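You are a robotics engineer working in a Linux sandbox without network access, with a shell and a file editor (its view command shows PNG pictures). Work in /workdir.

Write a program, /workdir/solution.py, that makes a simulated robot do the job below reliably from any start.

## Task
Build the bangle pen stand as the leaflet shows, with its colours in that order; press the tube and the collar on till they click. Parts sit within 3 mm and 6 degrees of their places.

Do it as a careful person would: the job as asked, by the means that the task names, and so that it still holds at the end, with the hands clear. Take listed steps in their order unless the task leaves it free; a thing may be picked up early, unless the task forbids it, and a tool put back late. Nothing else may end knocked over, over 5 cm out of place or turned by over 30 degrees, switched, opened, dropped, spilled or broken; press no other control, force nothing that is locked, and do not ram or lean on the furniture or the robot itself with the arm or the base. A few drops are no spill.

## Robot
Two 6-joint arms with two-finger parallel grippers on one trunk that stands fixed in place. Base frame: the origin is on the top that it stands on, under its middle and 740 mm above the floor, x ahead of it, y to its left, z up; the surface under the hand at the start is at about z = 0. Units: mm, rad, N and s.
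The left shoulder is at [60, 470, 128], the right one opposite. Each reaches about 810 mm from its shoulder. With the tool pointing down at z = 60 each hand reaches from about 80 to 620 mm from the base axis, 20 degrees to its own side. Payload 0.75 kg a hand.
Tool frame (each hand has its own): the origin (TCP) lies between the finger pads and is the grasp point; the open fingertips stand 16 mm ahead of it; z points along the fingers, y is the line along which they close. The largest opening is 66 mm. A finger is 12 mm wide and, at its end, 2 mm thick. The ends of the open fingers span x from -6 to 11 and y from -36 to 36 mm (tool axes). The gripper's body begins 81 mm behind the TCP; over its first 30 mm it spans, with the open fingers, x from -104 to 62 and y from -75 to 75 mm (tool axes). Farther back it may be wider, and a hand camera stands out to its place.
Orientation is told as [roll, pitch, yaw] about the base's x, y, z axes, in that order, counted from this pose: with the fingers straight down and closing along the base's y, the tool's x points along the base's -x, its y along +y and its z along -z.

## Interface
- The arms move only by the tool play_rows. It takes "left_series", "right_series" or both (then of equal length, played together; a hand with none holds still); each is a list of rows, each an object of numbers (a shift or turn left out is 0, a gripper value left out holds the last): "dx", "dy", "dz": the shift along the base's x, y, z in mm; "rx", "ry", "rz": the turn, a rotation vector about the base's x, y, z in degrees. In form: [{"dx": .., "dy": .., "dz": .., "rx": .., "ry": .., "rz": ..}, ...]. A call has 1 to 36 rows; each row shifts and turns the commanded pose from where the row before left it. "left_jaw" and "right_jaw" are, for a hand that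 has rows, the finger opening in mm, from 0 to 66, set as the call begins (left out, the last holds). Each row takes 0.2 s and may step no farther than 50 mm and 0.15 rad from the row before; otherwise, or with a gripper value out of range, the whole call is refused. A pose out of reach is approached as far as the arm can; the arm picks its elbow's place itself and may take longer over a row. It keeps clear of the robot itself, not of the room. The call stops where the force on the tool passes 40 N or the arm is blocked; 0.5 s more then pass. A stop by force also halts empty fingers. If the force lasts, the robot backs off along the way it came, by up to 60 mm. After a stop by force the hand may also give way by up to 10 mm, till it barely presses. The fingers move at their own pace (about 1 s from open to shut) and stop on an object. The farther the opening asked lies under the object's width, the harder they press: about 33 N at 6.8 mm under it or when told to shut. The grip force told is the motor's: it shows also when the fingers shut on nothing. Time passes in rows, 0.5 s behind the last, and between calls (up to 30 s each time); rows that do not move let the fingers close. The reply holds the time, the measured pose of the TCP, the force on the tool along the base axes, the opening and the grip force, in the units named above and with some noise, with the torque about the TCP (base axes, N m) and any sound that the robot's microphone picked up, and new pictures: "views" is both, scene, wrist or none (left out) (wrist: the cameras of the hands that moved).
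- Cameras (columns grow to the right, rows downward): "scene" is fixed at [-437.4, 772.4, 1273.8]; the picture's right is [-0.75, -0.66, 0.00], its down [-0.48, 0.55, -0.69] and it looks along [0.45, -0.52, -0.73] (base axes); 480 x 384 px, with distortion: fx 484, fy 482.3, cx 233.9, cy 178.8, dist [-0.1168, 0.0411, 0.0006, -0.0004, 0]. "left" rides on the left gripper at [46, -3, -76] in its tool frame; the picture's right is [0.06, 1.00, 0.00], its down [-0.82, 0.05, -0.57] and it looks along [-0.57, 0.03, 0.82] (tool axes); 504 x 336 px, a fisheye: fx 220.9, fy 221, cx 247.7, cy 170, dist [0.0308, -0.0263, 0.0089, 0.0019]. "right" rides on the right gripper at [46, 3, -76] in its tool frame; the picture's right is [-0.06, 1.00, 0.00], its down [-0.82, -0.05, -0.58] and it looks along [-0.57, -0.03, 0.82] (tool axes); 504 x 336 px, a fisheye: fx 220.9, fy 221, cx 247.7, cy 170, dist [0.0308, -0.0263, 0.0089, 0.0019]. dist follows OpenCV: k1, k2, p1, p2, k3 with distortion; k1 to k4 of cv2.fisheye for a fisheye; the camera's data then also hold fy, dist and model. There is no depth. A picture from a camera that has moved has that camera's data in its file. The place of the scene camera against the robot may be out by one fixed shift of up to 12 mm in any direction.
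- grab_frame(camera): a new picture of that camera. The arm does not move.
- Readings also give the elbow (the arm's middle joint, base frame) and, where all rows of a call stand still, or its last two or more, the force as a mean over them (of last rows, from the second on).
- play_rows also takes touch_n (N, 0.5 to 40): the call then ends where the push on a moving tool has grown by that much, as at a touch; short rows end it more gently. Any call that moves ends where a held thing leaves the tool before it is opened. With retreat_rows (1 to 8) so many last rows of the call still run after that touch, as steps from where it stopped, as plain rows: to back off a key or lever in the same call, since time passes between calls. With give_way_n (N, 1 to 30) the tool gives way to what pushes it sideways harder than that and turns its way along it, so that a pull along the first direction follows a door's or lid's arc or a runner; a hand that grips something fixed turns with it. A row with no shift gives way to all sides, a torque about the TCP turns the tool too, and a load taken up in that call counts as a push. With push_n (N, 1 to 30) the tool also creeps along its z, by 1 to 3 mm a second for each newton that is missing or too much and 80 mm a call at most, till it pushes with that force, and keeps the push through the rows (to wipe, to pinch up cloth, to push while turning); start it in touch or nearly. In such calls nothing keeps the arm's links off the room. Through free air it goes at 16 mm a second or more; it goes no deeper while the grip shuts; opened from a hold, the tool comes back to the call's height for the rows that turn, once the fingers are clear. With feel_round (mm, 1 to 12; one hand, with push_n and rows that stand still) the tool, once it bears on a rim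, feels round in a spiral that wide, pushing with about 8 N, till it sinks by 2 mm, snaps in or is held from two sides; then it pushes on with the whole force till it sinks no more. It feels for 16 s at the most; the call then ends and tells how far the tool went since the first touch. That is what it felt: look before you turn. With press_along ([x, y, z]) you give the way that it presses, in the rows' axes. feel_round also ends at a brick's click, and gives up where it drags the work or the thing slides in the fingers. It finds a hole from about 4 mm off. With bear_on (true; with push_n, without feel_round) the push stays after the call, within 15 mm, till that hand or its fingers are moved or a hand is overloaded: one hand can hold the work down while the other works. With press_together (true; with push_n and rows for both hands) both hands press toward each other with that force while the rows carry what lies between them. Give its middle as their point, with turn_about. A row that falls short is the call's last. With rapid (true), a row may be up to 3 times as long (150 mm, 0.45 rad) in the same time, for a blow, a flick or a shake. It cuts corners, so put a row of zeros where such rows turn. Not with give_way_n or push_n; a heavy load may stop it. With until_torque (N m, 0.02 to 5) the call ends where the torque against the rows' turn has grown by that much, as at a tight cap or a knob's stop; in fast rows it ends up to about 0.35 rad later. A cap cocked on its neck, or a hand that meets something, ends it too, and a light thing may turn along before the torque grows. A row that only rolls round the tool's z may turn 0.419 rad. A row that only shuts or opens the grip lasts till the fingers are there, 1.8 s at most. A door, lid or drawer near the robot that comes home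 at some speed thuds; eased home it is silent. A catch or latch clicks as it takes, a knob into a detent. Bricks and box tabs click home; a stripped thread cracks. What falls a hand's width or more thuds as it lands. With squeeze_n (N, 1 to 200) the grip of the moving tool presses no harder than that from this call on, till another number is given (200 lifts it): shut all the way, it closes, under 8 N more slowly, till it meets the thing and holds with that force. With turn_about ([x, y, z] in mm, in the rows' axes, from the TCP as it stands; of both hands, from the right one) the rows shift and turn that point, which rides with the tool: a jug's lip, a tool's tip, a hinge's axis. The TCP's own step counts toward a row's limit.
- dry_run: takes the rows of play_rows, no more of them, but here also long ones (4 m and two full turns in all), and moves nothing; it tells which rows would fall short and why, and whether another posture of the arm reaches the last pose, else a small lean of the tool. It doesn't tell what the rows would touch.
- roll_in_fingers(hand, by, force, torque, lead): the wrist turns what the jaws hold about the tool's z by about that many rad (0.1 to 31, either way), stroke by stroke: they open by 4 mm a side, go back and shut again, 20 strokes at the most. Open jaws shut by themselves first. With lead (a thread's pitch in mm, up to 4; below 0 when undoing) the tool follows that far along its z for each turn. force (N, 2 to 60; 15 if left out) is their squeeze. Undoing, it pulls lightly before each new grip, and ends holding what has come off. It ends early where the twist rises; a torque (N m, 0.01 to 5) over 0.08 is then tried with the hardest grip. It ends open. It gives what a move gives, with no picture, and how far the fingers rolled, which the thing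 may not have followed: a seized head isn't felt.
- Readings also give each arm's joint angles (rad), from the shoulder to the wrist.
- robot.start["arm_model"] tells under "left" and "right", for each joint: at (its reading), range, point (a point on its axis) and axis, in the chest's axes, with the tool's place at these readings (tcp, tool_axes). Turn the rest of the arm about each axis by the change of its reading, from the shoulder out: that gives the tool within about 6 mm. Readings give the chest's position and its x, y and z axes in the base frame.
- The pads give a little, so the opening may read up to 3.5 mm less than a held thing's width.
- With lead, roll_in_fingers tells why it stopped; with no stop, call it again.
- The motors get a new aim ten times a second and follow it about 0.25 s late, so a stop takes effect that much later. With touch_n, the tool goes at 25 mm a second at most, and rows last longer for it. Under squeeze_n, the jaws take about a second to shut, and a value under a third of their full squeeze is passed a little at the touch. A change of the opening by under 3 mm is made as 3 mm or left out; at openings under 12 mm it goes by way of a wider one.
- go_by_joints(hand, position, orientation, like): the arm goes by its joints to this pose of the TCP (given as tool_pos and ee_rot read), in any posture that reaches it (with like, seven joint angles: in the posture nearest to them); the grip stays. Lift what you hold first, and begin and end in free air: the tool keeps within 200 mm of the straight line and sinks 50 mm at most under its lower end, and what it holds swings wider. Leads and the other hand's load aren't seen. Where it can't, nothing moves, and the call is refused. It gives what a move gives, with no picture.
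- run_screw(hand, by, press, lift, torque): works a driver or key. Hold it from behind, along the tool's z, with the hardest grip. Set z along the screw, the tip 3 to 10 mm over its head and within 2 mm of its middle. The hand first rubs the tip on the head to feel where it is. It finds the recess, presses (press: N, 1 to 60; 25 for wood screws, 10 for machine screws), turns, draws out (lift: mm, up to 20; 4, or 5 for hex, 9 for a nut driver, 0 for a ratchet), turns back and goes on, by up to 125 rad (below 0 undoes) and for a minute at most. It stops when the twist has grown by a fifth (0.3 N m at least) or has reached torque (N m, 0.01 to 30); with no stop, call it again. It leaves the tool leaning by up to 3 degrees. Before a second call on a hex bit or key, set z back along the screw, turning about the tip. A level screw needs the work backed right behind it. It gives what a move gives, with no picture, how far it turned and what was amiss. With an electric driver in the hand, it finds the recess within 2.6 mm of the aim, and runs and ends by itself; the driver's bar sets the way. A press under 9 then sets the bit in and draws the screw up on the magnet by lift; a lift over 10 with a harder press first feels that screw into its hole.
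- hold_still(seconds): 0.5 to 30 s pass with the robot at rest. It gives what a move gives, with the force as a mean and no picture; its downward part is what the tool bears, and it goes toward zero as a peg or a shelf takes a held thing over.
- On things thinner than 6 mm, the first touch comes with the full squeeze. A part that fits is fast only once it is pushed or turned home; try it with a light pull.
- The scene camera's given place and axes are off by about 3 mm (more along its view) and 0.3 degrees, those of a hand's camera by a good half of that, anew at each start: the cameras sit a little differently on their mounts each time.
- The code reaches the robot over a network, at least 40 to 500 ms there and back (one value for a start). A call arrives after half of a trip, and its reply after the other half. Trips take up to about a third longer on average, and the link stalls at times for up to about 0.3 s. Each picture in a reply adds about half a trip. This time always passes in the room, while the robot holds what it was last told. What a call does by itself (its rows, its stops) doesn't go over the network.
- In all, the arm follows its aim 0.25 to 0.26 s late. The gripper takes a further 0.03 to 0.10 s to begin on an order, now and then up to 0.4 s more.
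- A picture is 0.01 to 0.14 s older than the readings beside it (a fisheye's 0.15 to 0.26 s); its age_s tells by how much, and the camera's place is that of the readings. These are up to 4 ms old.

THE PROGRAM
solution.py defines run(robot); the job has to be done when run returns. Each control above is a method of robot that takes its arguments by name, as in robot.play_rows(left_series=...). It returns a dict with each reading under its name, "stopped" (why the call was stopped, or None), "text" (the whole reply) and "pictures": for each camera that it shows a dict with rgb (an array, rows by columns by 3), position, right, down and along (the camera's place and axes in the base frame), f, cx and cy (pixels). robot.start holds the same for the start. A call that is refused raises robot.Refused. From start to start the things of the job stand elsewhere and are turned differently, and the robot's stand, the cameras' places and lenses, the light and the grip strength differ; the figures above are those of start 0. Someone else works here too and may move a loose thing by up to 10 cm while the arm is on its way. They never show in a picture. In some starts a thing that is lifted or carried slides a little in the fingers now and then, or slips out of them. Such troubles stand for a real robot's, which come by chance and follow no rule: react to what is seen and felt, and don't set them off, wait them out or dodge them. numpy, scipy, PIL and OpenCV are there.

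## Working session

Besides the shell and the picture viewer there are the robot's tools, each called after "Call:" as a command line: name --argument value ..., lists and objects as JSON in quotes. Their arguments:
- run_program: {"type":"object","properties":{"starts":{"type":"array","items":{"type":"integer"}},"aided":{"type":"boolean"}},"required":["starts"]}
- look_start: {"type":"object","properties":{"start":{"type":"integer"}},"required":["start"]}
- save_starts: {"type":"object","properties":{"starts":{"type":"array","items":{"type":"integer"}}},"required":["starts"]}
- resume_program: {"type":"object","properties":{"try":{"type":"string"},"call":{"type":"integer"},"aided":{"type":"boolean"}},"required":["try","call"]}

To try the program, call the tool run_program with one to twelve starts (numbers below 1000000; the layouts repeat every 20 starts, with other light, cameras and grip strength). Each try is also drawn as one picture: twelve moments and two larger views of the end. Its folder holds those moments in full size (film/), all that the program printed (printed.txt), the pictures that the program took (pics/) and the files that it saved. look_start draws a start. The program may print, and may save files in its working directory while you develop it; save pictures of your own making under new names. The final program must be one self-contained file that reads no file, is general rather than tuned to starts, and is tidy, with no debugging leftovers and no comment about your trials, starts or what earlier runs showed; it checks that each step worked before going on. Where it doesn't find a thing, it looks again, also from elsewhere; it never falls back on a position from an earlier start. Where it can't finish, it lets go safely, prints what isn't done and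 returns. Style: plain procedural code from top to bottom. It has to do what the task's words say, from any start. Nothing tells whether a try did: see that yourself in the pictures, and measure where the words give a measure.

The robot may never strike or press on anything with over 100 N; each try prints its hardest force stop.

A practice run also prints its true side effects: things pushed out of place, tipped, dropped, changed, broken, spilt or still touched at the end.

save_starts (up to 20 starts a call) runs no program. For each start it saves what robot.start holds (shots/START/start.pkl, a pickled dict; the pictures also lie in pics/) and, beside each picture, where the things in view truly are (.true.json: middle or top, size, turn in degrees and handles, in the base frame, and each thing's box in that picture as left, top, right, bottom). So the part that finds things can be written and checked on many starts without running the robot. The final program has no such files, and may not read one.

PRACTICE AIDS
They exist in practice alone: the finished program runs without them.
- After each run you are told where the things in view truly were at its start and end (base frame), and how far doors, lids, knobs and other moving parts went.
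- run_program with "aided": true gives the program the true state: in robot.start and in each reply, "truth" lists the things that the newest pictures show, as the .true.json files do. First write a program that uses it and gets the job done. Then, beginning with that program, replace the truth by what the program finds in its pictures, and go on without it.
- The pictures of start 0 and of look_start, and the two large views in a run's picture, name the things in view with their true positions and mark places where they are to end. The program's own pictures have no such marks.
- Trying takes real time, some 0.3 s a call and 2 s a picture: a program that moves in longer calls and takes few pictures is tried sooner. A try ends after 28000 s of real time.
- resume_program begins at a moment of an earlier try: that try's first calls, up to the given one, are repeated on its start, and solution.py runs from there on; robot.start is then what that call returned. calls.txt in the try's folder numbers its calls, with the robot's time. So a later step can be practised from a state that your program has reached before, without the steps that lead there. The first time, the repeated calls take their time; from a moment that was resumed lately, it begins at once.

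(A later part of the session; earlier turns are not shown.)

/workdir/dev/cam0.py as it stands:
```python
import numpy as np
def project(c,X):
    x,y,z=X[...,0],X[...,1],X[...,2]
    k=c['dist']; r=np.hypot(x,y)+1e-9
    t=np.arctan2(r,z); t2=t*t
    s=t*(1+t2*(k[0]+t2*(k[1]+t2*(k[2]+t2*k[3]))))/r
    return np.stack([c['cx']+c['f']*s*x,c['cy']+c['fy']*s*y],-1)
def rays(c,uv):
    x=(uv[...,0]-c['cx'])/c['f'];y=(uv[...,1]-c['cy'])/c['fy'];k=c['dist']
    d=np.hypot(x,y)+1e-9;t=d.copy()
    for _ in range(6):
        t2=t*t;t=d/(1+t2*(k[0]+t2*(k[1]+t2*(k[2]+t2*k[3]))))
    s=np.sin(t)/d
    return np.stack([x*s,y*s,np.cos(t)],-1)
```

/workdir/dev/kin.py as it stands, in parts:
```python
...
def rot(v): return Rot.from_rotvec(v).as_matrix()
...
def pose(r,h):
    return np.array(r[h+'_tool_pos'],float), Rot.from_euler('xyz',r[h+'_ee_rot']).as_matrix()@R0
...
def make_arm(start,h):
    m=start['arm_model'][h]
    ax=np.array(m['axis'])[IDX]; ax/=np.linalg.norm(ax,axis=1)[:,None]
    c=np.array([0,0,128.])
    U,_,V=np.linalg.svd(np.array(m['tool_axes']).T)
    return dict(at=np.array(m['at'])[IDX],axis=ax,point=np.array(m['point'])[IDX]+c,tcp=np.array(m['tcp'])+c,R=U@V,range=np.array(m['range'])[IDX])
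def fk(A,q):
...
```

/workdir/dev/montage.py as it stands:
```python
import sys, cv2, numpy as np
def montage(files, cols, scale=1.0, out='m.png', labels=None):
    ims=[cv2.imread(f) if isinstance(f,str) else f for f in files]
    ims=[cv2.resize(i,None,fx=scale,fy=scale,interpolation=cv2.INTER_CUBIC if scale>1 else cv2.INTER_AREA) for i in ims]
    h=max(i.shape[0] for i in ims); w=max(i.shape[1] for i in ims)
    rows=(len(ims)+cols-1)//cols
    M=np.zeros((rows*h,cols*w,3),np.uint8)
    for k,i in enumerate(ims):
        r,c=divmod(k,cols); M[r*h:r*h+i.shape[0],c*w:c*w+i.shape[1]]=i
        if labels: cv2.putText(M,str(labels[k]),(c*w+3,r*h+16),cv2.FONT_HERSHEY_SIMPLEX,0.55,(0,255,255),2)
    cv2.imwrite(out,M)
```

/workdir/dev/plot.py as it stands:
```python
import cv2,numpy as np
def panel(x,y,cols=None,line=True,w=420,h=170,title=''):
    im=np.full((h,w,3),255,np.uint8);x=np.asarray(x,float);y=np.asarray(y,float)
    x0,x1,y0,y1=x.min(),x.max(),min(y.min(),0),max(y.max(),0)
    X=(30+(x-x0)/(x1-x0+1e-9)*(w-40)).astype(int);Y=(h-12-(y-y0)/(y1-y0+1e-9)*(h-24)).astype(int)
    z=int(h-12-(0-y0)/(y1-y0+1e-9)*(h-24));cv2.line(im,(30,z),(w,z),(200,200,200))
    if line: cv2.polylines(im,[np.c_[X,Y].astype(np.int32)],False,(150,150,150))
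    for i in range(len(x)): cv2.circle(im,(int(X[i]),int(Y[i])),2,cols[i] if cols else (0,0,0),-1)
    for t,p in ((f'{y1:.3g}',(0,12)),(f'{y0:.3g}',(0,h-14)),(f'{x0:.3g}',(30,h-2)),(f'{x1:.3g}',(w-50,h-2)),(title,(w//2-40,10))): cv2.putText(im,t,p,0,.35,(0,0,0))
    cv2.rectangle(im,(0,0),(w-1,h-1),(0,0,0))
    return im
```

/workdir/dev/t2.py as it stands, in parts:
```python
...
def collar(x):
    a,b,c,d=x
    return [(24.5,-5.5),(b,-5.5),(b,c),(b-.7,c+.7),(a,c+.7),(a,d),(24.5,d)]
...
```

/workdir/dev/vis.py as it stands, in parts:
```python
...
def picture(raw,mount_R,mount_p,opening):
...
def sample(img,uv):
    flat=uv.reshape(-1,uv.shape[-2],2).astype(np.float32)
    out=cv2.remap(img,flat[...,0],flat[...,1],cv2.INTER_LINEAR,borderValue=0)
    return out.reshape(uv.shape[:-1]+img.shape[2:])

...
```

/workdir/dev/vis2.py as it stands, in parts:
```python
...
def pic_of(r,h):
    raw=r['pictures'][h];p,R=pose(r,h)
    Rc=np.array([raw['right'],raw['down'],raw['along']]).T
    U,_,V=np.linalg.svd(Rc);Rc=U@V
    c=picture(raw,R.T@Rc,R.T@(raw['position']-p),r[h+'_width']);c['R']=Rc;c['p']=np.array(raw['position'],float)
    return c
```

View /workdir/m.png

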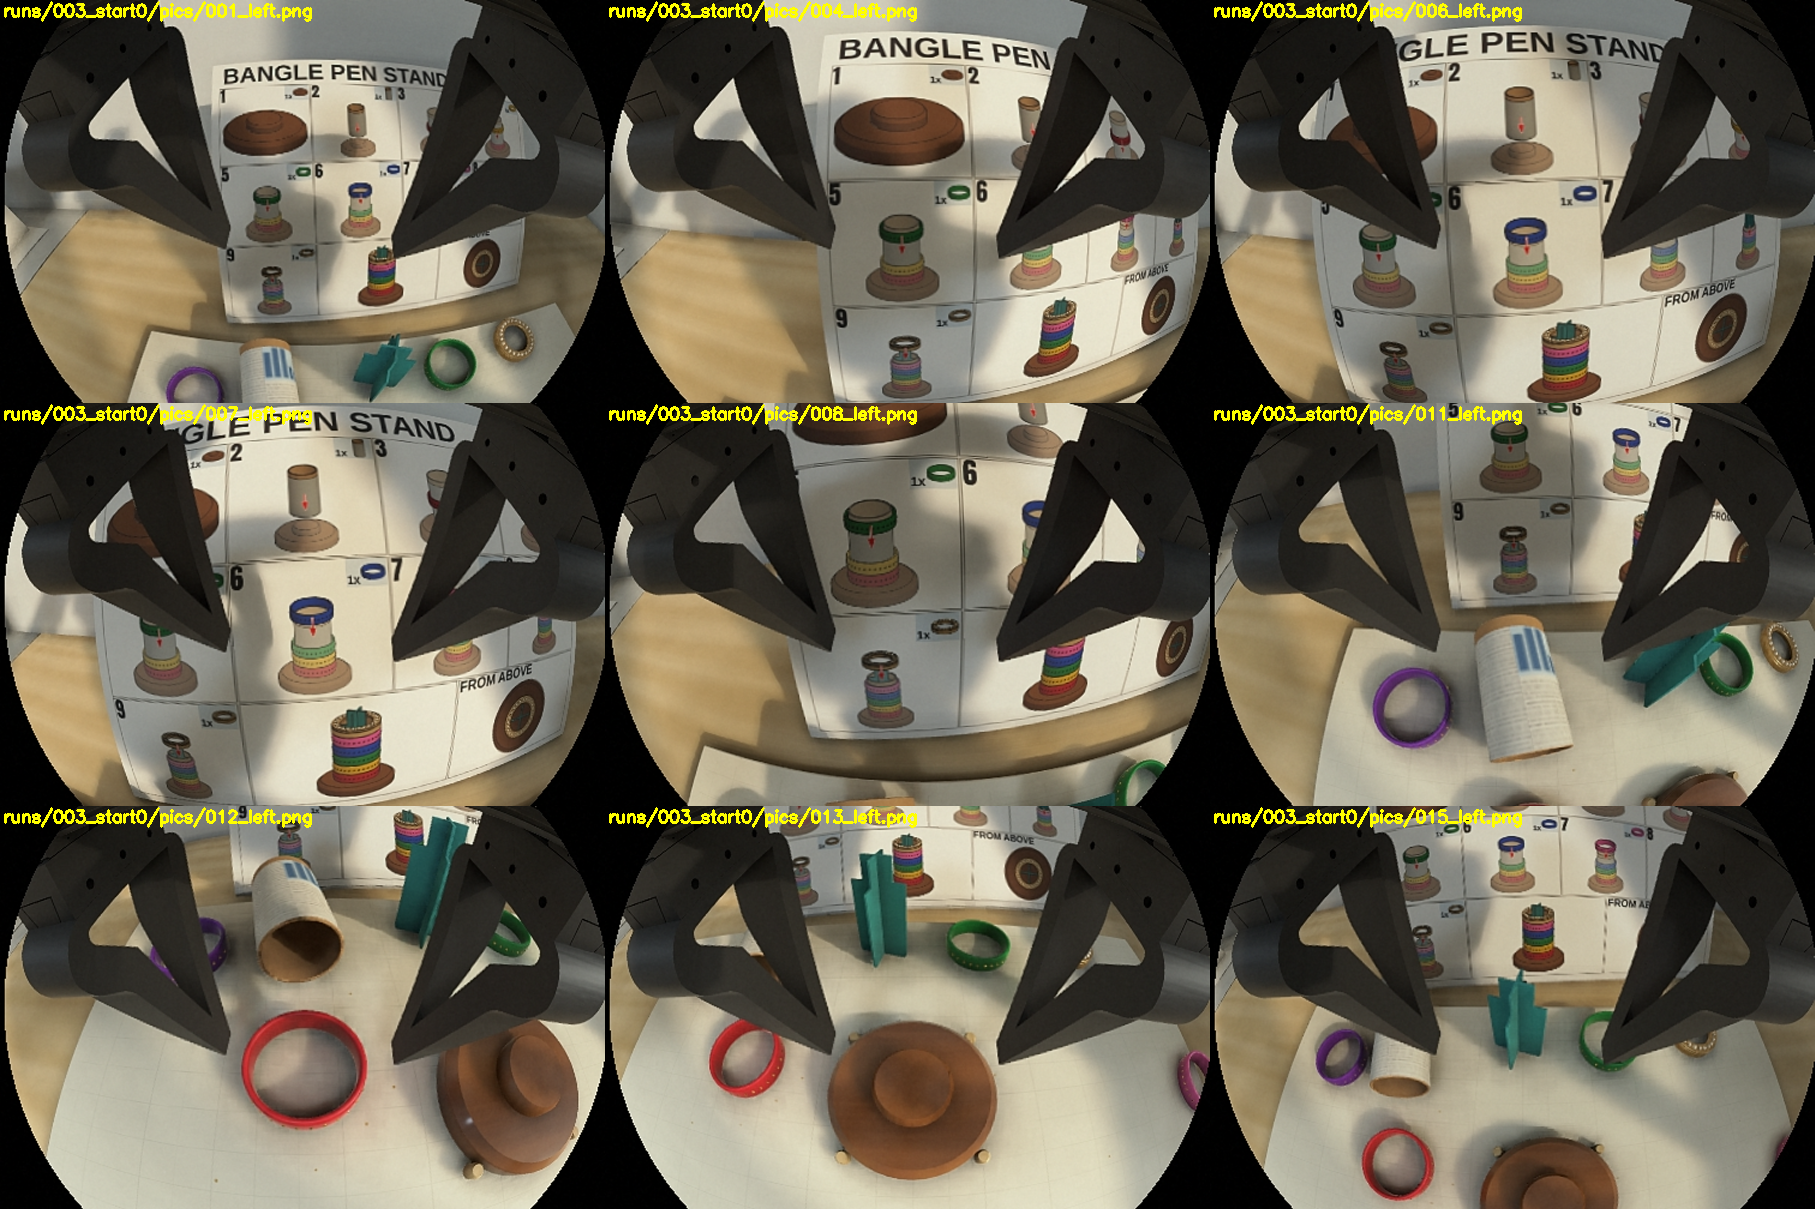

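```bash
cd /workdir; cat runs/005_start0/printed.txt | head -40; cat dev/lag.py; cat dev/t5.py | head -50; python - <<'E'
import pickle
L=pickle.load(open('runs/005_start0/log.pkl','rb'))
print(L[3][2]['text']); print(L[0][2]['arm_model']['left'])
E
```

```text
target [290, 120, 120]
   want [ -2.9   0.6  -4.5  -1.2 -20.9   0.8] cmd [ -6.1   0.   -4.5  -1.2 -20.9   0. ] got [ -4.   0.   0.   0. -23.  -2.] err [ 0.   1.1 -1.2]
   want [ 0.8  1.5 -6.2  1.6  4.9  1.8] cmd [ 0.   1.5 -6.2  4.8  8.9  5. ] got [-2.  0.  0.  1. -2.  2.] err [ 0.2  0.9 -1. ]
   want [ 2.6  1.4 -5.7 -2.6  5.5  2.2] cmd [ 5.8  1.4 -5.7 -5.8  9.5  2.2] got [  0.   0. -12.   0.  13.   0.] err [ 1.  -0.2  2.2]
   want [ 2.8  0.5  7.1 -2.8 -7.4  2.5] cmd [  2.8   0.   19.9  -2.8 -11.4   2.5] got [ 2.  1.  1. -1.  0.  1.] err [0.6 0.1 1.5]
   want [ 2.5  0.1  5.6 -3.1 -7.4  3.4] cmd [ 2.5  0.   5.6 -3.1 -7.4  3.4] got [ 0.  0.  4.  0. -4.  0.] err [ 0.2 -0.1  0.5]
target [292, 118, 110]
   want [ -0.3  20.4  10.7  -2.3 -30.8   0.4] cmd [  0.   20.4  10.7  -2.3 -30.8   0. ] got [  0.  16.  10.   0. -31.   2.] err [-0.6  0.1  1.5]
   want [-0.4  3.8  0.1 -1.7 -2.7 -1.2] cmd [ 0.   3.8  0.  -1.7 -2.7  0. ] got [  2.   5.   2. -11.  -4.   7.] err [ 0.2 -0.1 -0.8]
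   want [-3.5 -1.7 -0.7 10.   2.2 -9.5] cmd [ -6.7 -14.5   0.   13.2   6.2 -12.7] got [ 0.  0.  0.  5.  0. -3.] err [-0.5 -0.2 -1. ]
   want [-3.6 -1.  -2.4  6.3  3.3 -7.3] cmd [ -3.6   0.  -15.2   6.3   3.3  -7.3] got [-4.  0.  0.  7.  2. -7.] err [ 0.   0.5 -1.2]
   want [ 1.6 -1.2 -2.4 -2.5  1.9  1.2] cmd [ 4.8  0.  -2.4 -5.7  1.9  0. ] got [  0.   0.  -2.   2.   0. -13.] err [-0.2  0.2 -1. ]
target [292, 118, 105]
   want [  1.1   5.    8.1  -3.5 -14.8  12.1] cmd [  0.   17.8  20.9  -6.7 -18.8  15.3] got [  0.   2.   7.  -5. -16.  11.] err [ 1.1 -0.2  2. ]
   want [ 1.   2.9  2.4  2.4 -0.1 -0.4] cmd [0.  2.9 2.4 5.6 0.  0. ] got [0. 5. 2. 5. 0. 2.] err [-0.1 -0.2 -0.2]
   want [ 0.9 -0.4 -0.2 -3.8  0.9 -1.5] cmd [ 0.   0.   0.  -7.   0.  -4.7] got [ 0.  0.  0. -5.  0.  0.] err [ 0.8  0.6 -0.3]
   want [ 1.6 -0.1 -0.9  2.   1.2  0.4] cmd [1.6 0.  0.  5.2 5.2 0. ] got [0. 2. 0. 0. 4. 0.] err [ 0.3  1.4 -1.5]
   want [ 2.1 -2.5 -0.9  0.9 -3.5  3.4] cmd [  2.1 -15.3   0.    0.   -7.5   6.6] got [2. 0. 0. 2. 0. 0.] err [-0.9  0.4 -1.4]
target [250, 200, 140]
   want [ -2.3 -12.1  13.3   2.5 -13.9  -1.5] cmd [ -2.3 -12.1  13.3   2.5 -17.9  -1.5] got [-5. -9.  7.  7. -2. -7.] err [-0.3  0.8  0. ]
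   want [  2.5  -2.4   3.9  -3.7 -10.4   6.5] cmd [  5.7  -2.4   3.9  -6.9 -10.4   9.7] got [  0.  -7.   9.  -2. -12.   0.] err [-0.1  1.1  0.1]
   want [ 2.4  4.5 -4.5 -1.4  2.2  5.1] cmd [  2.4  17.3 -17.3  -1.4   6.2   5.1] got [ 3.  0.  0. -1.  0.  5.] err [-1.   0.7 -0.1]
   want [-1.1  4.9 -5.6 -0.3  2.9  1.1] cmd [ 0.   4.9 -5.6  0.   2.9  0. ] got [ 0.  4. -6.  0.  2.  0.] err [-0.3 -0.5  0.9]
   want [-1.2  1.   2.  -0.9 -1.8  3.3] cmd [ 0.   0.  14.8  0.  -5.8  3.3] got [ 2.  0.  0. -2. -2. 10.] err [-0.5 -0.7  0.6]
import pickle
from kin import *
from plot import *
from scipy.optimize import least_squares
np.set_printoptions(precision=2,suppress=True,linewidth=170)
cols=[]
for s in (0,8):
  L=pickle.load(open(f'../runs/004_start{s}/log.pkl','rb'))
  st=L[0][2];A={h:make_arm(st,h) for h in ('left','right')}
  for hh in A:
    prev=joints(st,hh);D=[];G=[];T=[];M=[];GR=[]
    for i,(tag,h,r,c) in enumerate(L):
        if h!=hh or r['stopped']: continue
        q=joints(r,h);p,R=pose(r,h);_,_,J,P,W=fk(A[h],q)
        Ji=np.linalg.inv(J)
        G.append(Ji@np.r_[c[0]-p,logr(c[1]@R.T)]); M.append(Ji@np.block([[np.eye(3),np.zeros((3,3))],[np.zeros((3,3)),R/1000]]))
        D.append(q-prev);prev=q;T.append(tag)
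    D=np.array(D)*1000;G=np.array(G)*1000;M=np.array(M)*1000
    sg=np.sign(D)*(abs(D)>1.5)
    f=lambda x:((G+M@x[:6]-sg*x[6:12]-x[12:18]*[0,1,1,0,1,0])*(abs(sg)>0)).ravel()
    x=least_squares(f,np.zeros(18),loss='soft_l1',f_scale=1).x
    p0,Rr=pose(st,hh)
    print(s,hh,'offset',x[:6],'R0 would be',1000*logr(Rr.T@R0),'fric',x[6:12],'bias',x[12:], 'p',p0+x[:3])
    G=G+M@x[:6]
    cols.append(np.vstack([panel(range(len(G)),np.clip(G[:,j],-25,25),[(0,0,255) if d>1.5 else (255,0,0) if d<-1.5 else (0,180,0) for d in D[:,j]],title=f'{s} {hh} j{j+1}') for j in range(6)]))
cv2.imwrite('../m.png',np.hstack(cols))
import pickle
from kin import *
from scipy.optimize import least_squares
np.set_printoptions(precision=2,suppress=True,linewidth=190)
DD=pickle.load(open('cams_all.pkl','rb'))
def grav(A,q):
    p,R,J,P,W=fk(A,q)
    ms=[(1,(P[1]+P[2])/2,.8),(2,(P[2]+P[4])/2,.7),(4,P[5],.3),(5,p+R@[0,0,-90],.6)]
    return np.array([sum(m*np.cross(c-P[j],[0,0,-1])@W[j] for k,c,m in ms if k>=j) for j in range(6)])/300
for name,use in (('offs',[0]),('offs+mount',[0,1]),('+grav',[0,1,2]),('+base',[0,1,2,3]),('+scale',[0,1,2,3,4]),('+backlash',[0,1,2,3,5])):
 print(name)
 for run,(am,D) in DD.items():
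  for h in ('left','right'):
    A=make_arm({'arm_model':am},h);V=[d for d in D if d['h']==h]
    for d in V: d['g']=grav(A,d['q'])
    mk=np.repeat(np.isin(range(6),use),6)
    def err(x):
        x=x*mk;out=[]
        for d in V:
            p0,Rr=fk(A,d['q'])[:2]
            p,R=fk(A,d['q']+np.radians(x[:6]+x[12:18]*d['g']+x[24:30]*(d['q']-A['at'])+x[30:36]*np.sign(d['q']-d['qprev'])))[:2]
            Rc=R@rot(np.radians(x[9:12]))@Rr.T@d['Rr'];pc=p+R@(Rr.T@(d['pr']-p0)+x[6:9])
            B=rot(np.radians(x[21:24]));Rc=B@Rc;pc=B@(pc-A['point'][0])+A['point'][0]+x[18:21]
            w=logr(d['R']@Rc.T)
            c=d['Rr']@[0,0,250]
            out.append(np.r_[d['p']-pc+np.cross(w,c),np.degrees(w)])
        return np.array(out)
    sig=np.r_[[3]*6,[1.5]*3,[.2]*3,[1]*6,[2]*3,[.3]*3,[.5]*6,[.3]*6]
    x=least_squares(lambda x:np.r_[(err(x)/[.5,.5,.7,.2,.2,.15]).ravel(),x/sig],np.zeros(36),loss='soft_l1').x
    print('  ',run,h,'res',err(x).std(0), *[x[6*k:6*k+6] for k in (use if len(use)==3 else use[-1:])])
clock: 5.2
left_tool_pos: [259.7, 291.1, 127.4]
left_ee_rot: [-0.003, 0.356, -0.698]
left_wrist_force: [1.1, -1.8, 3.0]
left_mean force: [0.47, -0.92, 2.71]
left_torque: [0.08, 0.19, 0.05]
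left_width: 66.0
left_grip_force: 0.1
left_joint angles: [0.723, 0.002, 0.0, 1.957, 0.012, 1.539, 0.023]
left_elbow: [104.9, 430.1, 427.9]
right_tool_pos: [319.8, -149.3, 225.5]
right_ee_rot: [-0.016, 0.009, 0.005]
right_wrist_force: [-0.3, 0.4, -0.7]
right_mean force: [-0.14, -0.83, -0.07]
right_torque: [0.09, 0.0, -0.01]
right_width: 66.0
right_grip_force: 0.0
right_joint angles: [0.892, 0.195, 0.0, 1.326, -0.002, 1.637, 0.885]
right_elbow: [133.1, -379.1, 411.0]
left joints allow a turn about the tool's z of: [2.967, -2.967]
chest position: [0.0, 0.1, 127.9]
chest axes: [[1.0, 0.0, 0.0], [0.0, 1.0, 0.0], [0.0, 0.0, 1.0]]
{'at': [0.86795, 0.05445, 0.0, 1.3926, 0.0, 1.70955, 0.86376], 'range': [[-3.05433, 3.05433], [-1.81514, 1.22173], [0.0, 0.0], [0.03491, 3.10669], [-3.05433, 3.05433], [-1.8326, 2.19911], [-3.05433, 3.05433]], 'point': [[60.0, 470.0, -48.0], [60.0, 470.0, 0.0], [60.0, 470.0, 0.0], [109.0, 412.2, 296.3], [237.3, 260.7, 321.0], [301.4, 185.0, 333.4], [300.4, 186.2, 228.6]], 'axis': [[0.0, 0.0, -1.0], [0.763, 0.6464, 0.0], [0.0, 0.0, 0.0], [0.763, 0.6464, 0.0], [-0.6415, 0.7571, -0.1234], [0.763, 0.6464, 0.0], [0.0098, -0.0114, 0.9999]], 'slides': [False, False, False, False, False, False, False], 'tcp': [299.6, 187.3, 133.7], 'tool_axes': [[-1.0, 0.0034, 0.009], [0.0035, 0.9999, 0.0114], [-0.009, 0.0114, -0.9999]]}
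```

```bash
cd /workdir/dev; python - <<'E'
import pickle
from vis2 import *
from montage import *
np.set_printoptions(precision=3,suppress=True,linewidth=170)
L=pickle.load(open('../runs/005_start0/log.pkl','rb'))
ims=[]
for t,h,r,c in L:
    if t in('jaw66','jaw14'):
        im=r['pictures'][h]['rgb'][::-1,::-1,::-1].astype(float)/255
        ims.append((im**.55*255).astype(np.uint8)[90:240,130:390])
        print(t,r[h+'_width'],r['pictures'][h]['position'],r['pictures'][h]['right'],r[h+'_tool_pos'])
montage(ims[:2],1,4,'../m.png')
def Rz(a): return rot([0,0,a])
def Ry(a): return rot([0,a,0])
def fk2(q,s):
    R1=Rz(-s*q[0]);R2=R1@Ry(q[1]);R3=R1@Ry(q[1]+q[2]-np.pi/2);
    return R1,R2,R3
r=L[3][2];A=make_arm(L[0][2],'left')
for q in (np.zeros(6),[0,0,np.pi/2,0,0,0],[0,0,np.pi/2,0,np.pi/2,0],[.3,0,np.pi/2,0,np.pi/2,.1],[0,0,np.pi/2,.2,np.pi/2,0]):
  for h in ('left','right'):
    p,R,J,P,W=fk(make_arm(L[0][2],h),np.array(q,float));print(h,q,p,R.T.ravel())
E
```

```text
jaw66 66.0 [245.7 299.  215.2] [0.598 0.801 0.02 ] [259.7, 291.1, 127.4]
jaw14 13.9 [246.1 300.1 214.1] [0.601 0.799 0.018] [259.5, 291.7, 126.0]
jaw66 66.0 [246.2 299.9 213.7] [0.601 0.799 0.018] [259.5, 292.0, 125.8]
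left [0. 0. 0. 0. 0. 0.] [119.33  469.986 927.729] [ 1.    -0.001  0.001  0.001  1.     0.    -0.001 -0.     1.   ]
right [0. 0. 0. 0. 0. 0.] [ 119.34  -470.051  927.789] [ 1.     0.001  0.001 -0.001  1.     0.    -0.001 -0.     1.   ]
left [0, 0, 1.5707963267948966, 0, 0, 0] [619.282 469.991 428.192] [ 0.001 -0.001 -1.     0.     1.    -0.001  1.    -0.     0.001]
right [0, 0, 1.5707963267948966, 0, 0, 0] [ 619.189 -470.072  428.191] [ 0.001  0.001 -1.     0.     1.     0.001  1.    -0.     0.001]
left [0, 0, 1.5707963267948966, 0, 1.5707963267948966, 0] [419.699 469.989 228.332] [-1.    -0.001 -0.001 -0.001  1.    -0.     0.001 -0.    -1.   ]
right [0, 0, 1.5707963267948966, 0, 1.5707963267948966, 0] [ 419.639 -470.074  228.282] [-1.     0.001 -0.001  0.001  1.    -0.     0.001 -0.    -1.   ]
left [0.3, 0, 1.5707963267948966, 0, 1.5707963267948966, 0.1] [403.631 363.704 228.332] [-0.98   0.198 -0.001  0.198  0.98  -0.     0.001 -0.    -1.   ]
right [0.3, 0, 1.5707963267948966, 0, 1.5707963267948966, 0.1] [ 403.594 -363.802  228.282] [-0.98  -0.198 -0.001 -0.198  0.98  -0.     0.001  0.    -1.   ]
left [0, 0, 1.5707963267948966, 0.2, 1.5707963267948966, 0] [419.702 430.323 232.314] [-1.    -0.001 -0.001 -0.001  0.98  -0.199  0.001 -0.199 -0.98 ]
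right [0, 0, 1.5707963267948966, 0.2, 1.5707963267948966, 0] [ 419.641 -430.394  232.244] [-1.     0.001 -0.001  0.001  0.98   0.199  0.001  0.199 -0.98 ]
```

View /workdir/m.png

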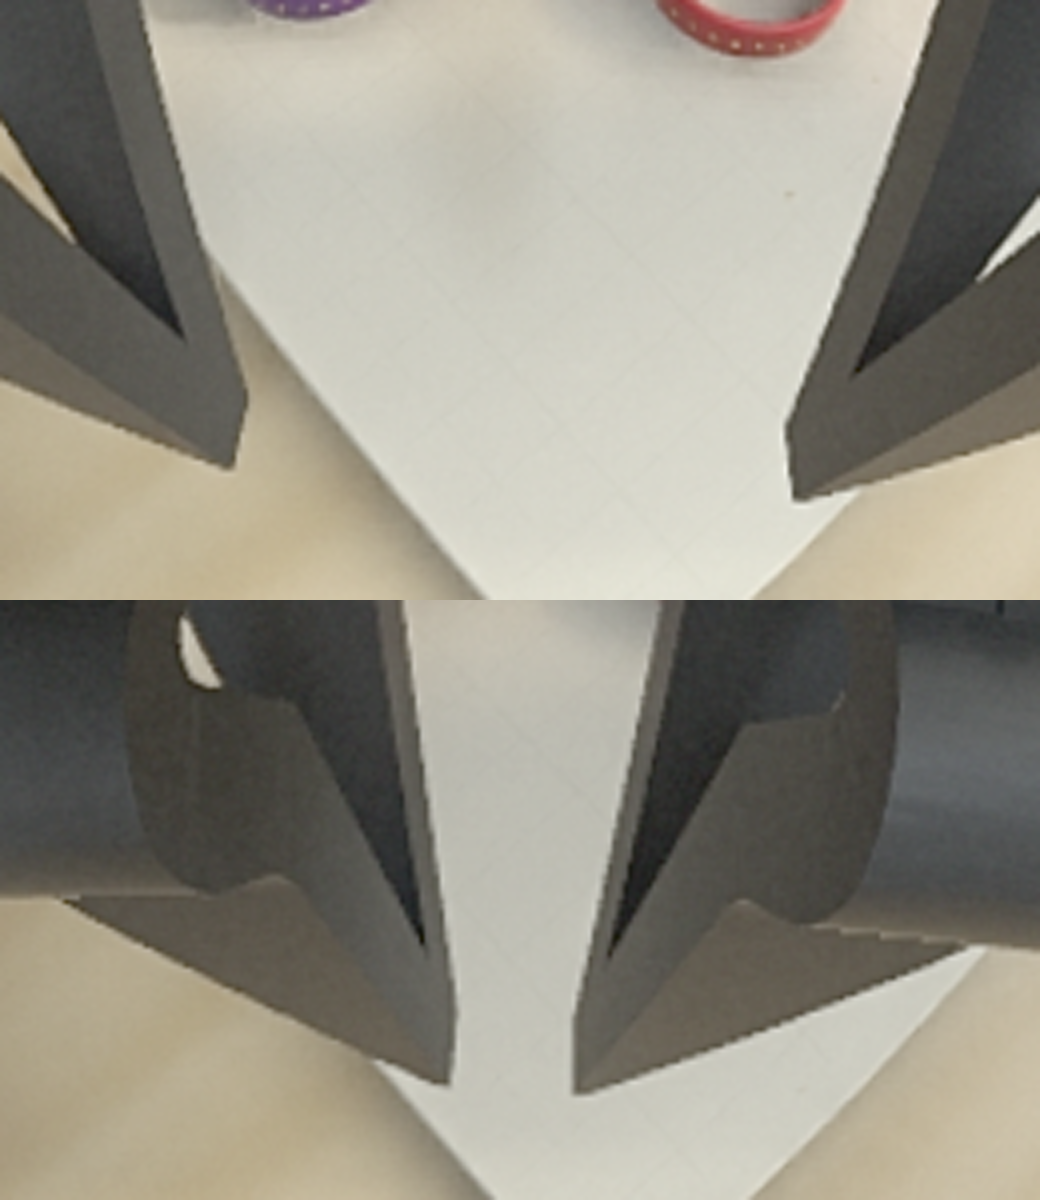

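```bash
mkdir -p /workdir/src && cd /workdir/src && cat > p0_head.py <<'E'
"""Builds the bangle pen stand: tube onto the foot, five bangles, divider, pearl collar.

The hand cameras find the parts. The same pictures calibrate the arms, whose readings are some degrees off.
All lengths are in mm and all angles in rad. A pose is (position, matrix of axes) in the base frame.
"""
import itertools

import cv2
import numpy as np
from scipy.spatial.transform import Rotation

BANGLES = ['red', 'yellow', 'green', 'blue', 'pink']  # the leaflet's order, from the bottom up
SPARE = 'purple'
SIDES = {'left': 1, 'right': -1}
X, Y, Z = np.eye(3)
DOWN = np.diag([-1., 1, -1])
BOARD_TOP = 12


class Trouble(Exception):
    """A step has not worked."""


# ---------------------------------------------------------------- geometry

def rot(vector):
    return cv2.Rodrigues(np.array(vector, float))[0]


def rotvec(matrix):
    return Rotation.from_matrix(matrix).as_rotvec()


def norm(vector):
    return np.linalg.norm(vector, axis=-1)


def unit(vector):
    return vector / (norm(vector)[..., None] + 1e-12)


def angle(a, b):
    return np.arccos(np.clip(unit(a) @ unit(b), -1, 1))


def swing(a, b):
    """The least turn that takes direction a to direction b."""
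    axis = np.cross(a, b)
    return rot(unit(axis if norm(axis) > 1e-9 else np.cross(a, [.3, .5, .8])) * angle(a, b))


def compose(a, b):
    return a[0] + a[1] @ b[0], a[1] @ b[1]


def inverse(a):
    return -a[1].T @ a[0], a[1].T


# ---------------------------------------------------------------- arm

JOINT_LOW = np.array([-3.05, -1.81, .04, -3.05, -1.83, -3.05])
JOINT_HIGH = np.array([3.05, 1.22, 3.10, 3.05, 2.19, 3.05])
UPPER_ARM = np.array([59.5, 0, 300])
FOREARM, HAND = 300, 200


def shoulder(side):
    return np.array([60, 470 * SIDES[side], 128.])


def chain(side, q):
    """Tool pose at joint angles q, and a point on and the direction of each joint's axis."""
    s = -SIDES[side]
    base = rot(Z * s * q[0])
    fore = base @ rot(Y * (q[1] + q[2]))
    rolled = fore @ rot(Z * s * q[3])
    tool = rolled @ rot(Y * q[4]) @ rot(Z * s * q[5])
    top = shoulder(side)
    elbow = top + base @ rot(Y * q[1]) @ UPPER_ARM
    wrist = elbow + FOREARM * fore[:, 2]
    points = np.array([top, top, elbow, wrist, wrist, wrist])
    axes = np.array([s * Z, base[:, 1], base[:, 1], s * fore[:, 2], rolled[:, 1], s * tool[:, 2]])
    return (wrist + HAND * tool[:, 2], tool), points, axes


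def forward(side, q):
    return chain(side, q)[0]


def joints_for(side, pose):
    """Joint angles for a tool pose, with the elbow up and the wrist bent forward; None if out of reach."""
    s = -SIDES[side]
    wrist = pose[0] - HAND * pose[1][:, 2] - shoulder(side)
    upper, span = norm(UPPER_ARM), norm(wrist)
    if not 60 < span < upper + FOREARM:
        return None
    heading = np.arctan2(wrist[1], wrist[0])
    slope = np.arctan2(np.hypot(wrist[0], wrist[1]), wrist[2])
    lean = slope - np.arccos((upper ** 2 + span ** 2 - FOREARM ** 2) / (2 * upper * span))
    pitch = slope + np.arccos((FOREARM ** 2 + span ** 2 - upper ** 2) / (2 * FOREARM * span))
    lean -= np.arctan2(UPPER_ARM[0], UPPER_ARM[2])
    m = (rot(Z * heading) @ rot(Y * pitch)).T @ pose[1]
    return np.array([s * heading, lean, pitch - lean, s * np.arctan2(m[1, 2], m[0, 2]),
                     np.arccos(np.clip(m[2, 2], -1, 1)), s * np.arctan2(m[2, 1], -m[2, 0])])


def read_pose(reply, side):
    turn = Rotation.from_euler('xyz', reply[side + '_ee_rot']).as_matrix()
    return np.array(reply[side + '_tool_pos'], float), turn @ DOWN


def aim(heading, lean=0., roll=0.):
    """Tool axes with the fingers leaning from straight down toward a heading, rolled about themselves."""
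    return rot(Z * heading) @ rot(-Y * lean) @ rot(Z * roll) @ DOWN
E
cat > /workdir/dev/sv.py <<'E'
import sys,pickle,json
sys.path.insert(0,'../src')
from p0_head import *
import vis,vis2
np.set_printoptions(precision=2,suppress=True,linewidth=170)
d=pickle.load(open('../shots/0/start.pkl','rb'))
L=pickle.load(open('../runs/004_start0/log.pkl','rb'))
E=[]
for t,h,r,c in L[1:-1]:
    q=np.array(r[h+'_joint angles'])[[0,1,3,4,5,6]];P=read_pose(r,h)
    E.append(np.r_[(joints_for(h,P)-q)*1000,forward(h,q)[0]-P[0]])
print(np.mean(E,0),np.std(E,0))
T=[json.load(open(f'../shots/{s}/pics/000_scene.true.json'))['things'] for s in range(20)]
for t in T:
    D={k['name']:k for k in t}
    f=np.array(D['round foot']['centre']);l=D['pen stand leaflet'];a=np.radians(l['yaw']+90)
    cs=[np.array(l['centre'])+rot(Z*a)@[-l['size'][1]/2,s*210,0]-f for s in(1,-1)]
    print(f[:2],cs[0][:2],cs[1][:2],[(np.array(D[n]['centre'])-f)[:2] for n in D if 'tube' in n or 'divider' in n or 'collar' in n], D['card tube']['yaw'] if 'card tube' in D else None)
E
cd /workdir/dev && python sv.py
```

```text
[ 0.    0.06 -0.95 -0.12  0.36  0.72 -0.08  0.   -0.23] [0.78 0.9  1.33 0.98 1.16 1.05 0.27 0.24 0.29]
[303.  40.] [207.09 186.76] [ 236.38 -232.22] [array([130.,  25.]), array([121., 125.]), array([ 144., -160.])] 155.0
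[203.  40.] [236.89 203.24] [ 222.23 -216.5 ] [array([ 42., 116.]), array([153.,  71.]), array([ 142., -215.])] 91.0
[303.  40.] [210.85 171.28] [ 218.18 -248.65] [array([105., -30.]), array([157.,  80.]), array([  27., -195.])] -162.0
[303. -60.] [227.89 110.24] [ 213.23 -309.5 ] [array([141.,  21.]), array([70., 97.]), array([ 160., -177.])] 170.0
[203.  40.] [212.64 184.66] [ 234.62 -234.76] [array([ 173., -126.]), array([ 11., 142.]), array([  29., -223.])] -118.0
[253. -10.] [219.85 113.28] [ 227.18 -306.65] [array([177., 171.]), array([161.,  -2.]), array([ 150., -169.])] -160.0
[303.  40.] [226.85 210.28] [ 234.18 -209.65] [array([ 144., -108.]), array([165., -10.]), array([ 158., -194.])] 150.0
[303. -60.] [214.5 128. ] [ 214.5 -292. ] [array([100., -34.]), array([117.,  67.]), array([ 153., -224.])] -172.0
[253.  40.] [221.89 240.24] [ 207.23 -179.5 ] [array([120.,  13.]), array([74., 97.]), array([  15., -213.])] 141.0
[253.  40.] [215.23 247.5 ] [ 229.89 -172.24] [array([26., 95.]), array([135.,  73.]), array([151., -50.])] 166.0
[303. -60.] [220.18 186.65] [ 212.85 -233.28] [array([ 97., -46.]), array([ 85., 121.]), array([ 129., -159.])] -157.0
[303. -10.] [218.85 191.28] [ 226.18 -228.65] [array([115., -14.]), array([168.,  70.]), array([ 136., -185.])] -24.0
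[303.  40.] [234.62 242.76] [ 212.64 -176.66] [array([ 30., 111.]), array([165., 125.]), array([ 158., -163.])] -162.0
[303.  40.] [213.5 210. ] [ 213.5 -210. ] [array([138., 107.]), array([89., 36.]), array([ 154., -169.])] -179.0
[303. -10.] [197.64 219.66] [ 219.62 -199.76] [array([ 143., -129.]), array([113.,  -5.]), array([ 120., -220.])] 152.0
[253. -60.] [222.23 212.5 ] [ 236.89 -207.24] [array([ 178., -117.]), array([ 47., 124.]), array([ 130., -221.])] 151.0
[253. -10.] [226.5 211. ] [ 226.5 -209. ] [array([ 98., -75.]), array([148.,   7.]), array([ 158., -219.])] 176.0
[303. -10.] [222.18 227.65] [ 214.85 -192.28] [array([175., 125.]), array([131.,  28.]), array([ 162., -184.])] 122.0
[253. -60.] [210.18 264.65] [ 202.85 -155.28] [array([ 134., -142.]), array([115., 122.]), array([ 120., -220.])] 170.0
[303.  40.] [226.85 270.28] [ 234.18 -149.65] [array([133., 116.]), array([164.,   6.]), array([ 138., -182.])] 153.0
```

```bash
cd /workdir/dev && cat > sv.py <<'E'
import sys,pickle,json
sys.path.insert(0,'../src')
from p0_head import *
import vis,vis2,cam0
from montage import *
np.set_printoptions(precision=2,suppress=True,linewidth=170)
d=pickle.load(open('../shots/0/start.pkl','rb'))
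c={h:vis2.pic_of(d,h) for h in SIDES}
mount={h:compose(inverse(read_pose(d,h)),(c[h]['p'],c[h]['R'])) for h in SIDES}
T=[json.load(open(f'../shots/{s}/pics/000_scene.true.json'))['things'] for s in range(20)]
V=[(330,40,200,-35,15,0),(200,60,200,-85,-5,0),(170,250,200,-25,-15,0),(330,290,190,-50,0,-30),(300,150,190,-130,-15,0),(320,250,220,10,20,20)]
gx,gy=np.meshgrid(np.arange(20,520,2.),np.arange(-400,400,2.));G=np.stack([gx,gy,gx*0+20],-1)
cov=0
for h,s in SIDES.items():
    for x,y,z,a,l,r in V:
        P=(np.array([x,s*y,z]),aim(*np.radians([s*a,l,s*r])));q=joints_for(h,P)
        if s>0:print(q,chain(h,q)[1][2])
        p,R=compose(P,mount[h]);Xc=(G-p)@R
        ok=cv2.erode(c[h]['ok'],np.ones((41,41),np.uint8))
        cov=cov+vis.sample(ok,cam0.project(c[h],Xc))*(norm(Xc)<450)
im=cv2.applyColorMap((np.minimum(cov,8)*31).astype(np.uint8),cv2.COLORMAP_JET)
for t in T:
    for k in t:
        if k['centre'][1]<400: cv2.circle(im,(int((k['centre'][0]-20)/2),int((k['centre'][1]+400)/2)),3,(0,0,0),-1)
cv2.imwrite('../m.png',im)
E
python sv.py
```

```text
[ 1.05  0.36  1.2  -0.11  1.35  0.45] [139.34 330.45 388.33]
[ 1.25  0.32  1.24 -0.02  1.67 -0.23] [107.22 327.39 394.41]
[ 1.   -0.23  1.93  0.14  1.66  0.56] [ 55.14 477.49 433.71]
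[ 0.59 -0.11  1.82 -0.    1.43 -0.81] [ 82.91 454.72 432.6 ]
[ 1.05  0.19  1.47 -0.25  1.57 -1.21] [117.87 369.33 410.94]
[ 0.88 -0.19  1.84 -0.31  1.32  1.45] [ 61.65 468.02 433.83]
```

View /workdir/m.png

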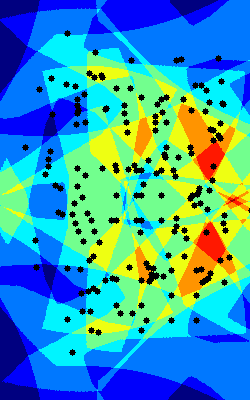

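```bash
cd /workdir/src && cat > p1_camera.py <<'E'


# ---------------------------------------------------------------- pictures

# Hue, its spread and least saturation.
COLOURS = {'red': (358, 11, .42), 'yellow': (44, 9, .58), 'green': (132, 22, .3), 'blue': (228, 16, .35),
           'pink': (328, 13, .3), 'purple': (276, 18, .3), 'divider': (178, 16, .3), 'collar': (34, 14, .25),
           'foot': (20, 14, .3), 'tube': (30, 12, .3)}
# What a finger hides from its camera, and three of its edges; y counts from the finger's pad.
FINGER_OUTLINE = np.array([(12, 60, -75), (22, 30, -56), (25, 28, -43), (7, 36, -16), (6.5, 1, 18), (5.5, -1.2, 18),
                           (-6, -1.2, 18), (-31, 5, -49), (-31, 5, -56), (-16, 4, -66), (-16, 4, -85)])
FINGER_EDGES = np.array([[(14.44, 14.91, -14), (8.33, 2.19, 16)], [(5.38, 0, 16), (-4, 0, 16)],
                         [(-1.35, -.05, 16), (-21.8, 5.67, -40)]])


def project(lens, points):
    """Pixels of points given in the frame of a fisheye camera."""
    k = lens['dist']
    radius = np.hypot(points[..., 0], points[..., 1]) + 1e-9
    t = np.minimum(np.arctan2(radius, points[..., 2]), 1.5)
    s = t * t
    scale = t * (1 + s * (k[0] + s * (k[1] + s * (k[2] + s * k[3])))) / radius
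    return np.stack([lens['cx'] + lens['f'] * scale * points[..., 0],
                     lens['cy'] + lens['fy'] * scale * points[..., 1]], -1)


def pixels(pic, points):
    return project(pic['lens'], (points - pic['pose'][0]) @ pic['pose'][1])


def sample(image, uv):
    flat = uv.reshape(-1, uv.shape[-2], 2).astype(np.float32)
    values = cv2.remap(image, flat[..., 0], flat[..., 1], cv2.INTER_LINEAR, borderValue=0)
    return values.reshape(uv.shape[:-1] + image.shape[2:])


def ramp(value, low, high):
    return np.clip((value - low) / (high - low), 0, 1).astype(np.float32)


def read_picture(w, side, reply):
    """A hand camera's picture, with the joint angles, the camera's mount and the pixels that show the scene."""
    raw = reply['pictures'][side]
    tool = read_pose(reply, side)
    u, _, v = np.linalg.svd(np.array([raw['right'], raw['down'], raw['along']]).T)
    pic = {'side': side, 'lens': {key: raw[key] for key in ('f', 'fy', 'cx', 'cy', 'dist')},
           'mount': compose(inverse(tool), (np.array(raw['position'], float), u @ v)),
           'q': joints_for(side, tool), 'opening': reply[side + '_width'], 'rgb': raw['rgb'].astype(np.float32)}
    rows, cols = raw['rgb'].shape[:2]
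    free = np.zeros((rows, cols), np.float32)
    cv2.circle(free, (int(raw['cx']), int(raw['cy'])), 242, 1, -1)
    free[:2] = free[-14:] = free[:, :2] = free[:, -2:] = 0
    outline = np.linspace(FINGER_OUTLINE[:-1], FINGER_OUTLINE[1:], 8, axis=1).reshape(-1, 3)
    for sign in (1, -1):
        points = (outline + Y * pic['opening'] / 2) * [1, sign, 1]
        uv = project(pic['lens'], (points - pic['mount'][0] - w.arms[side].camera_shift) @ pic['mount'][1])
        border = cols / 2 + sign * cols
        polygon = np.vstack([uv, (uv[-1, 0], 2 * rows), (border, 2 * rows), (border, uv[0, 1])])
        cv2.fillPoly(free, [polygon.round().astype(np.int32)], 0)
    high, low = pic['rgb'].max(2), pic['rgb'].min(2)
    pale = pic['rgb'][(free > 0) & (high - low < .27 * high) & (high > 90) & (high < 250)]
    white = np.median(pale / pale.mean(1, keepdims=True), 0) if len(pale) > 300 else np.ones(3, np.float32)
    pic['hsv'] = cv2.cvtColor(cv2.GaussianBlur(pic['rgb'] / white, (0, 0), .6) / 255, cv2.COLOR_RGB2HSV)
    pic['free'], pic['maps'] = free, {}
    pic['pose'] = camera_pose(w, pic)
    return pic


def colour_map(pic, name):
    """How much each pixel has the colour of a part, from 0 to 1."""
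    if name not in pic['maps']:
        hue, spread, least = COLOURS[name]
        h, s, v = cv2.split(pic['hsv'])
        away = ((h - hue + 180) % 360 - 180) / spread
        pic['maps'][name] = np.exp(-.5 * away ** 4) * ramp(s, least - .1, least + .1) * ramp(v, .06, .12)
    return pic['maps'][name]


def edge_pixels(lens, points, tangents, outward):
    """Pixels of edge points (camera frame) and the edge's outward normals in the picture."""
    uv = project(lens, points)
    normals = unit(project(lens, points + .1 * tangents) - uv)[:, ::-1] * [1, -1]
    return uv, normals * np.sign(((project(lens, points + .1 * outward) - uv) * normals).sum(1))[:, None]


def seek_edges(rgb, free, inner, uv, normals, reach, floor):
    """Seeks along each normal for a sharp edge with the map `inner` on its inner side.

    Gives the offset, a score, and whether the place is in view. An edge without that colour scores up to `floor`.
    """
    steps = np.arange(-reach - 2.5, reach + 2.6, .5)
    lines = uv[:, None] + steps[None, :, None] * normals[:, None]
    profile, clear, colour = sample(rgb, lines), sample(free, lines) > .99, sample(inner, lines)
    slope = norm(profile[:, 2:] - profile[:, :-2])
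    peaks = (slope[:, 4:-4] >= slope[:, 3:-5]) & (slope[:, 4:-4] > slope[:, 5:-3])
    agrees = np.maximum(np.maximum(colour[:, 2:-8], colour[:, 3:-7]) - colour[:, 10:], np.reshape(floor, (-1, 1)))
    score = ramp(slope[:, 4:-4], 2, 22) * peaks * agrees * clear[:, :-10] * clear[:, 10:]
    score = score * np.exp(-.5 * (steps[5:-5] / reach) ** 2)
    i, k = np.arange(len(uv)), score.argmax(1)
    a, b, c = slope[i, k + 3], slope[i, k + 4], slope[i, k + 5]
    offset = steps[k + 5] + np.clip(.25 * (a - c) / np.minimum(a - 2 * b + c, -1e-6), -.5, .5)
    return offset, score[i, k], clear[:, len(steps) // 2 - 4] & clear[:, len(steps) // 2 + 4]
E
cat > p4_motion.py <<'E'


# ---------------------------------------------------------------- motion

# A joint comes to rest short of its command by its friction, and the two that carry the arm sag.
FRICTION = np.array([2, 8, 8, 2, 2.5, 2]) / 1000
SAG = np.array([0, 12, 12, 0, 0, 0]) / 1000


def new_arm(side, start):
    """An arm's state: its commanded pose, and its errors (joint zeros, tool shift, base shift, camera turn)."""
    q = joints_for(side, read_pose(start, side))
    return SimpleNamespace(q=q, command=forward(side, q - SAG), sag=SAG.copy(), heading=np.zeros(6),
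                           errors=np.zeros(15), camera_shift=np.zeros(3), opening=start[side + '_width'])


def true_pose(w, side, q=None):
    """Where the tool really is at these joint readings."""
    errors = w.arms[side].errors
    position, axes = forward(side, (w.arms[side].q if q is None else q) + errors[:6])
    return position + axes @ errors[6:9] + errors[9:12], axes


def true_joints(w, side, pose):
    """The joint readings at which the tool really is at this pose, or None."""
    errors = w.arms[side].errors
    q = joints_for(side, (pose[0] - pose[1] @ errors[6:9] - errors[9:12], pose[1]))
    return None if q is None else q - errors[:6]


def camera_pose(w, pic):
    arm = w.arms[pic['side']]
    mount = pic['mount'][0] + arm.camera_shift, pic['mount'][1] @ rot(arm.errors[12:])
    return compose(true_pose(w, pic['side'], pic['q']), mount)


def take_reply(w, reply):
    w.reply = reply
    for side, arm in w.arms.items():
        q = joints_for(side, read_pose(reply, side))
        if q is not None:
            arm.heading = np.where(abs(q - arm.q) > .0025, np.sign(q - arm.q), arm.heading)
            arm.q = q
        arm.opening = reply[side + '_width']


def play(w, side, path, rest=0, jaw=None, step=35, **options):
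    """Plays commanded poses as rows, with `rest` still rows at the end. Tells why it stopped, if it did."""
    arm, rows = w.arms[side], []
    for position, axes in path:
        shift, turn = position - arm.command[0], rotvec(axes @ arm.command[1].T)
        count = int(max(norm(shift) / step, norm(turn) / .14)) + 1
        values = np.r_[shift, np.degrees(turn)] / count
        rows += [dict(zip(('dx', 'dy', 'dz', 'rx', 'ry', 'rz'), values.tolist()))] * count
        arm.command = position, axes
    rows += [{}] * rest
    views = options.pop('views', 'none')
    if jaw is not None:
        options[side + '_jaw'] = float(jaw)
    for first in range(0, len(rows), 36):
        options.update({side + '_series': rows[first:first + 36], 'views': views if first + 36 >= len(rows) else 'none'})
        take_reply(w, w.robot.play_rows(**options))
        if w.reply['stopped']:
            arm.command = read_pose(w.reply, side)
            break
    return w.reply['stopped']


def joint_path(start, end, size=.07):
    return np.linspace(start, end, int(abs(end - start).max() / size) + 2)[1:]


def follow(w, side, path, **options):
    """Takes the joint readings along a path, leading each joint by its friction and sag."""
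    arm = w.arms[side]
    commands, last, heading = [], arm.q, arm.heading
    for q in path:
        heading = np.where(abs(q - last) > .001, np.sign(q - last), heading)
        commands.append(q + heading * FRICTION - arm.sag)
        last = q
    before = arm.q
    stopped = play(w, side, [forward(side, q) for q in commands], **options)
    if not stopped:
        arm.sag += .6 * np.clip(arm.q - path[-1], -.02, .02) * (abs(arm.q - before) > .004)
    return stopped
E
sed -i 's/^import itertools$/import itertools\nfrom types import SimpleNamespace/' p0_head.py
cat > /workdir/dev/exp3.py <<'E'

import pickle
SURVEY=[(320,250,220,10,20,20),(330,290,190,-50,0,-30),(210,300,220,25,-22,0),(170,230,200,-35,-12,0),(200,60,200,-85,-10,0),(330,40,200,-35,15,0),(300,150,190,-130,-15,0)]
def run(robot):
    np.set_printoptions(precision=1,suppress=True,linewidth=170)
    w=SimpleNamespace(robot=robot,reply=robot.start,arms={s:new_arm(s,robot.start) for s in SIDES})
    LOG=[(None,robot.start)]
    def home(s): return joints_for(s,(np.array([320,380*SIDES[s],240.]),DOWN))
    follow(w,'right',joint_path(w.arms['right'].q,home('right')))
    for h,s in SIDES.items():
        for x,y,z,a,l,r in SURVEY:
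            q=joints_for(h,(np.array([x,s*y,z]),aim(*np.radians([s*a,l,s*r]))))
            st=follow(w,h,joint_path(w.arms[h].q,q),rest=2,views='wrist')
            print(h,st,(w.arms[h].q-q)*1000,w.arms[h].sag*1000)
            LOG.append((h,w.reply))
        follow(w,h,joint_path(w.arms[h].q,home(h)))
    pickle.dump(LOG,open('log.pkl','wb'))
    try: print(open('/workdir/dev/kin.py').read()[:20])
    except Exception as e: print(e)
E
cd /workdir; cat src/p0_head.py src/p1_camera.py src/p4_motion.py dev/exp3.py > solution.py; python -c "
import solution as s, numpy as np
for x,y,z,a,l,r in s.SURVEY:
    q=s.joints_for('left',(np.array([x,y,z]),s.aim(*np.radians([a,l,r]))));print(q.round(2),s.chain('left',q)[1][2].round())
"
```

```text
[ 0.88 -0.19  1.84 -0.31  1.32  1.45] [ 62. 468. 434.]
[ 0.59 -0.11  1.82 -0.    1.43 -0.81] [ 83. 455. 433.]
[ 0.57 -0.33  1.99  0.32  1.69  1.01] [ 26. 492. 431.]
[ 1.07 -0.19  1.88  0.09  1.63  0.46] [ 61. 467. 434.]
[ 1.26  0.38  1.14 -0.04  1.78 -0.23] [111. 311. 384.]
[ 1.05  0.36  1.2  -0.11  1.35  0.45] [139. 330. 388.]
[ 1.05  0.19  1.47 -0.25  1.57 -1.21] [118. 369. 411.]
```

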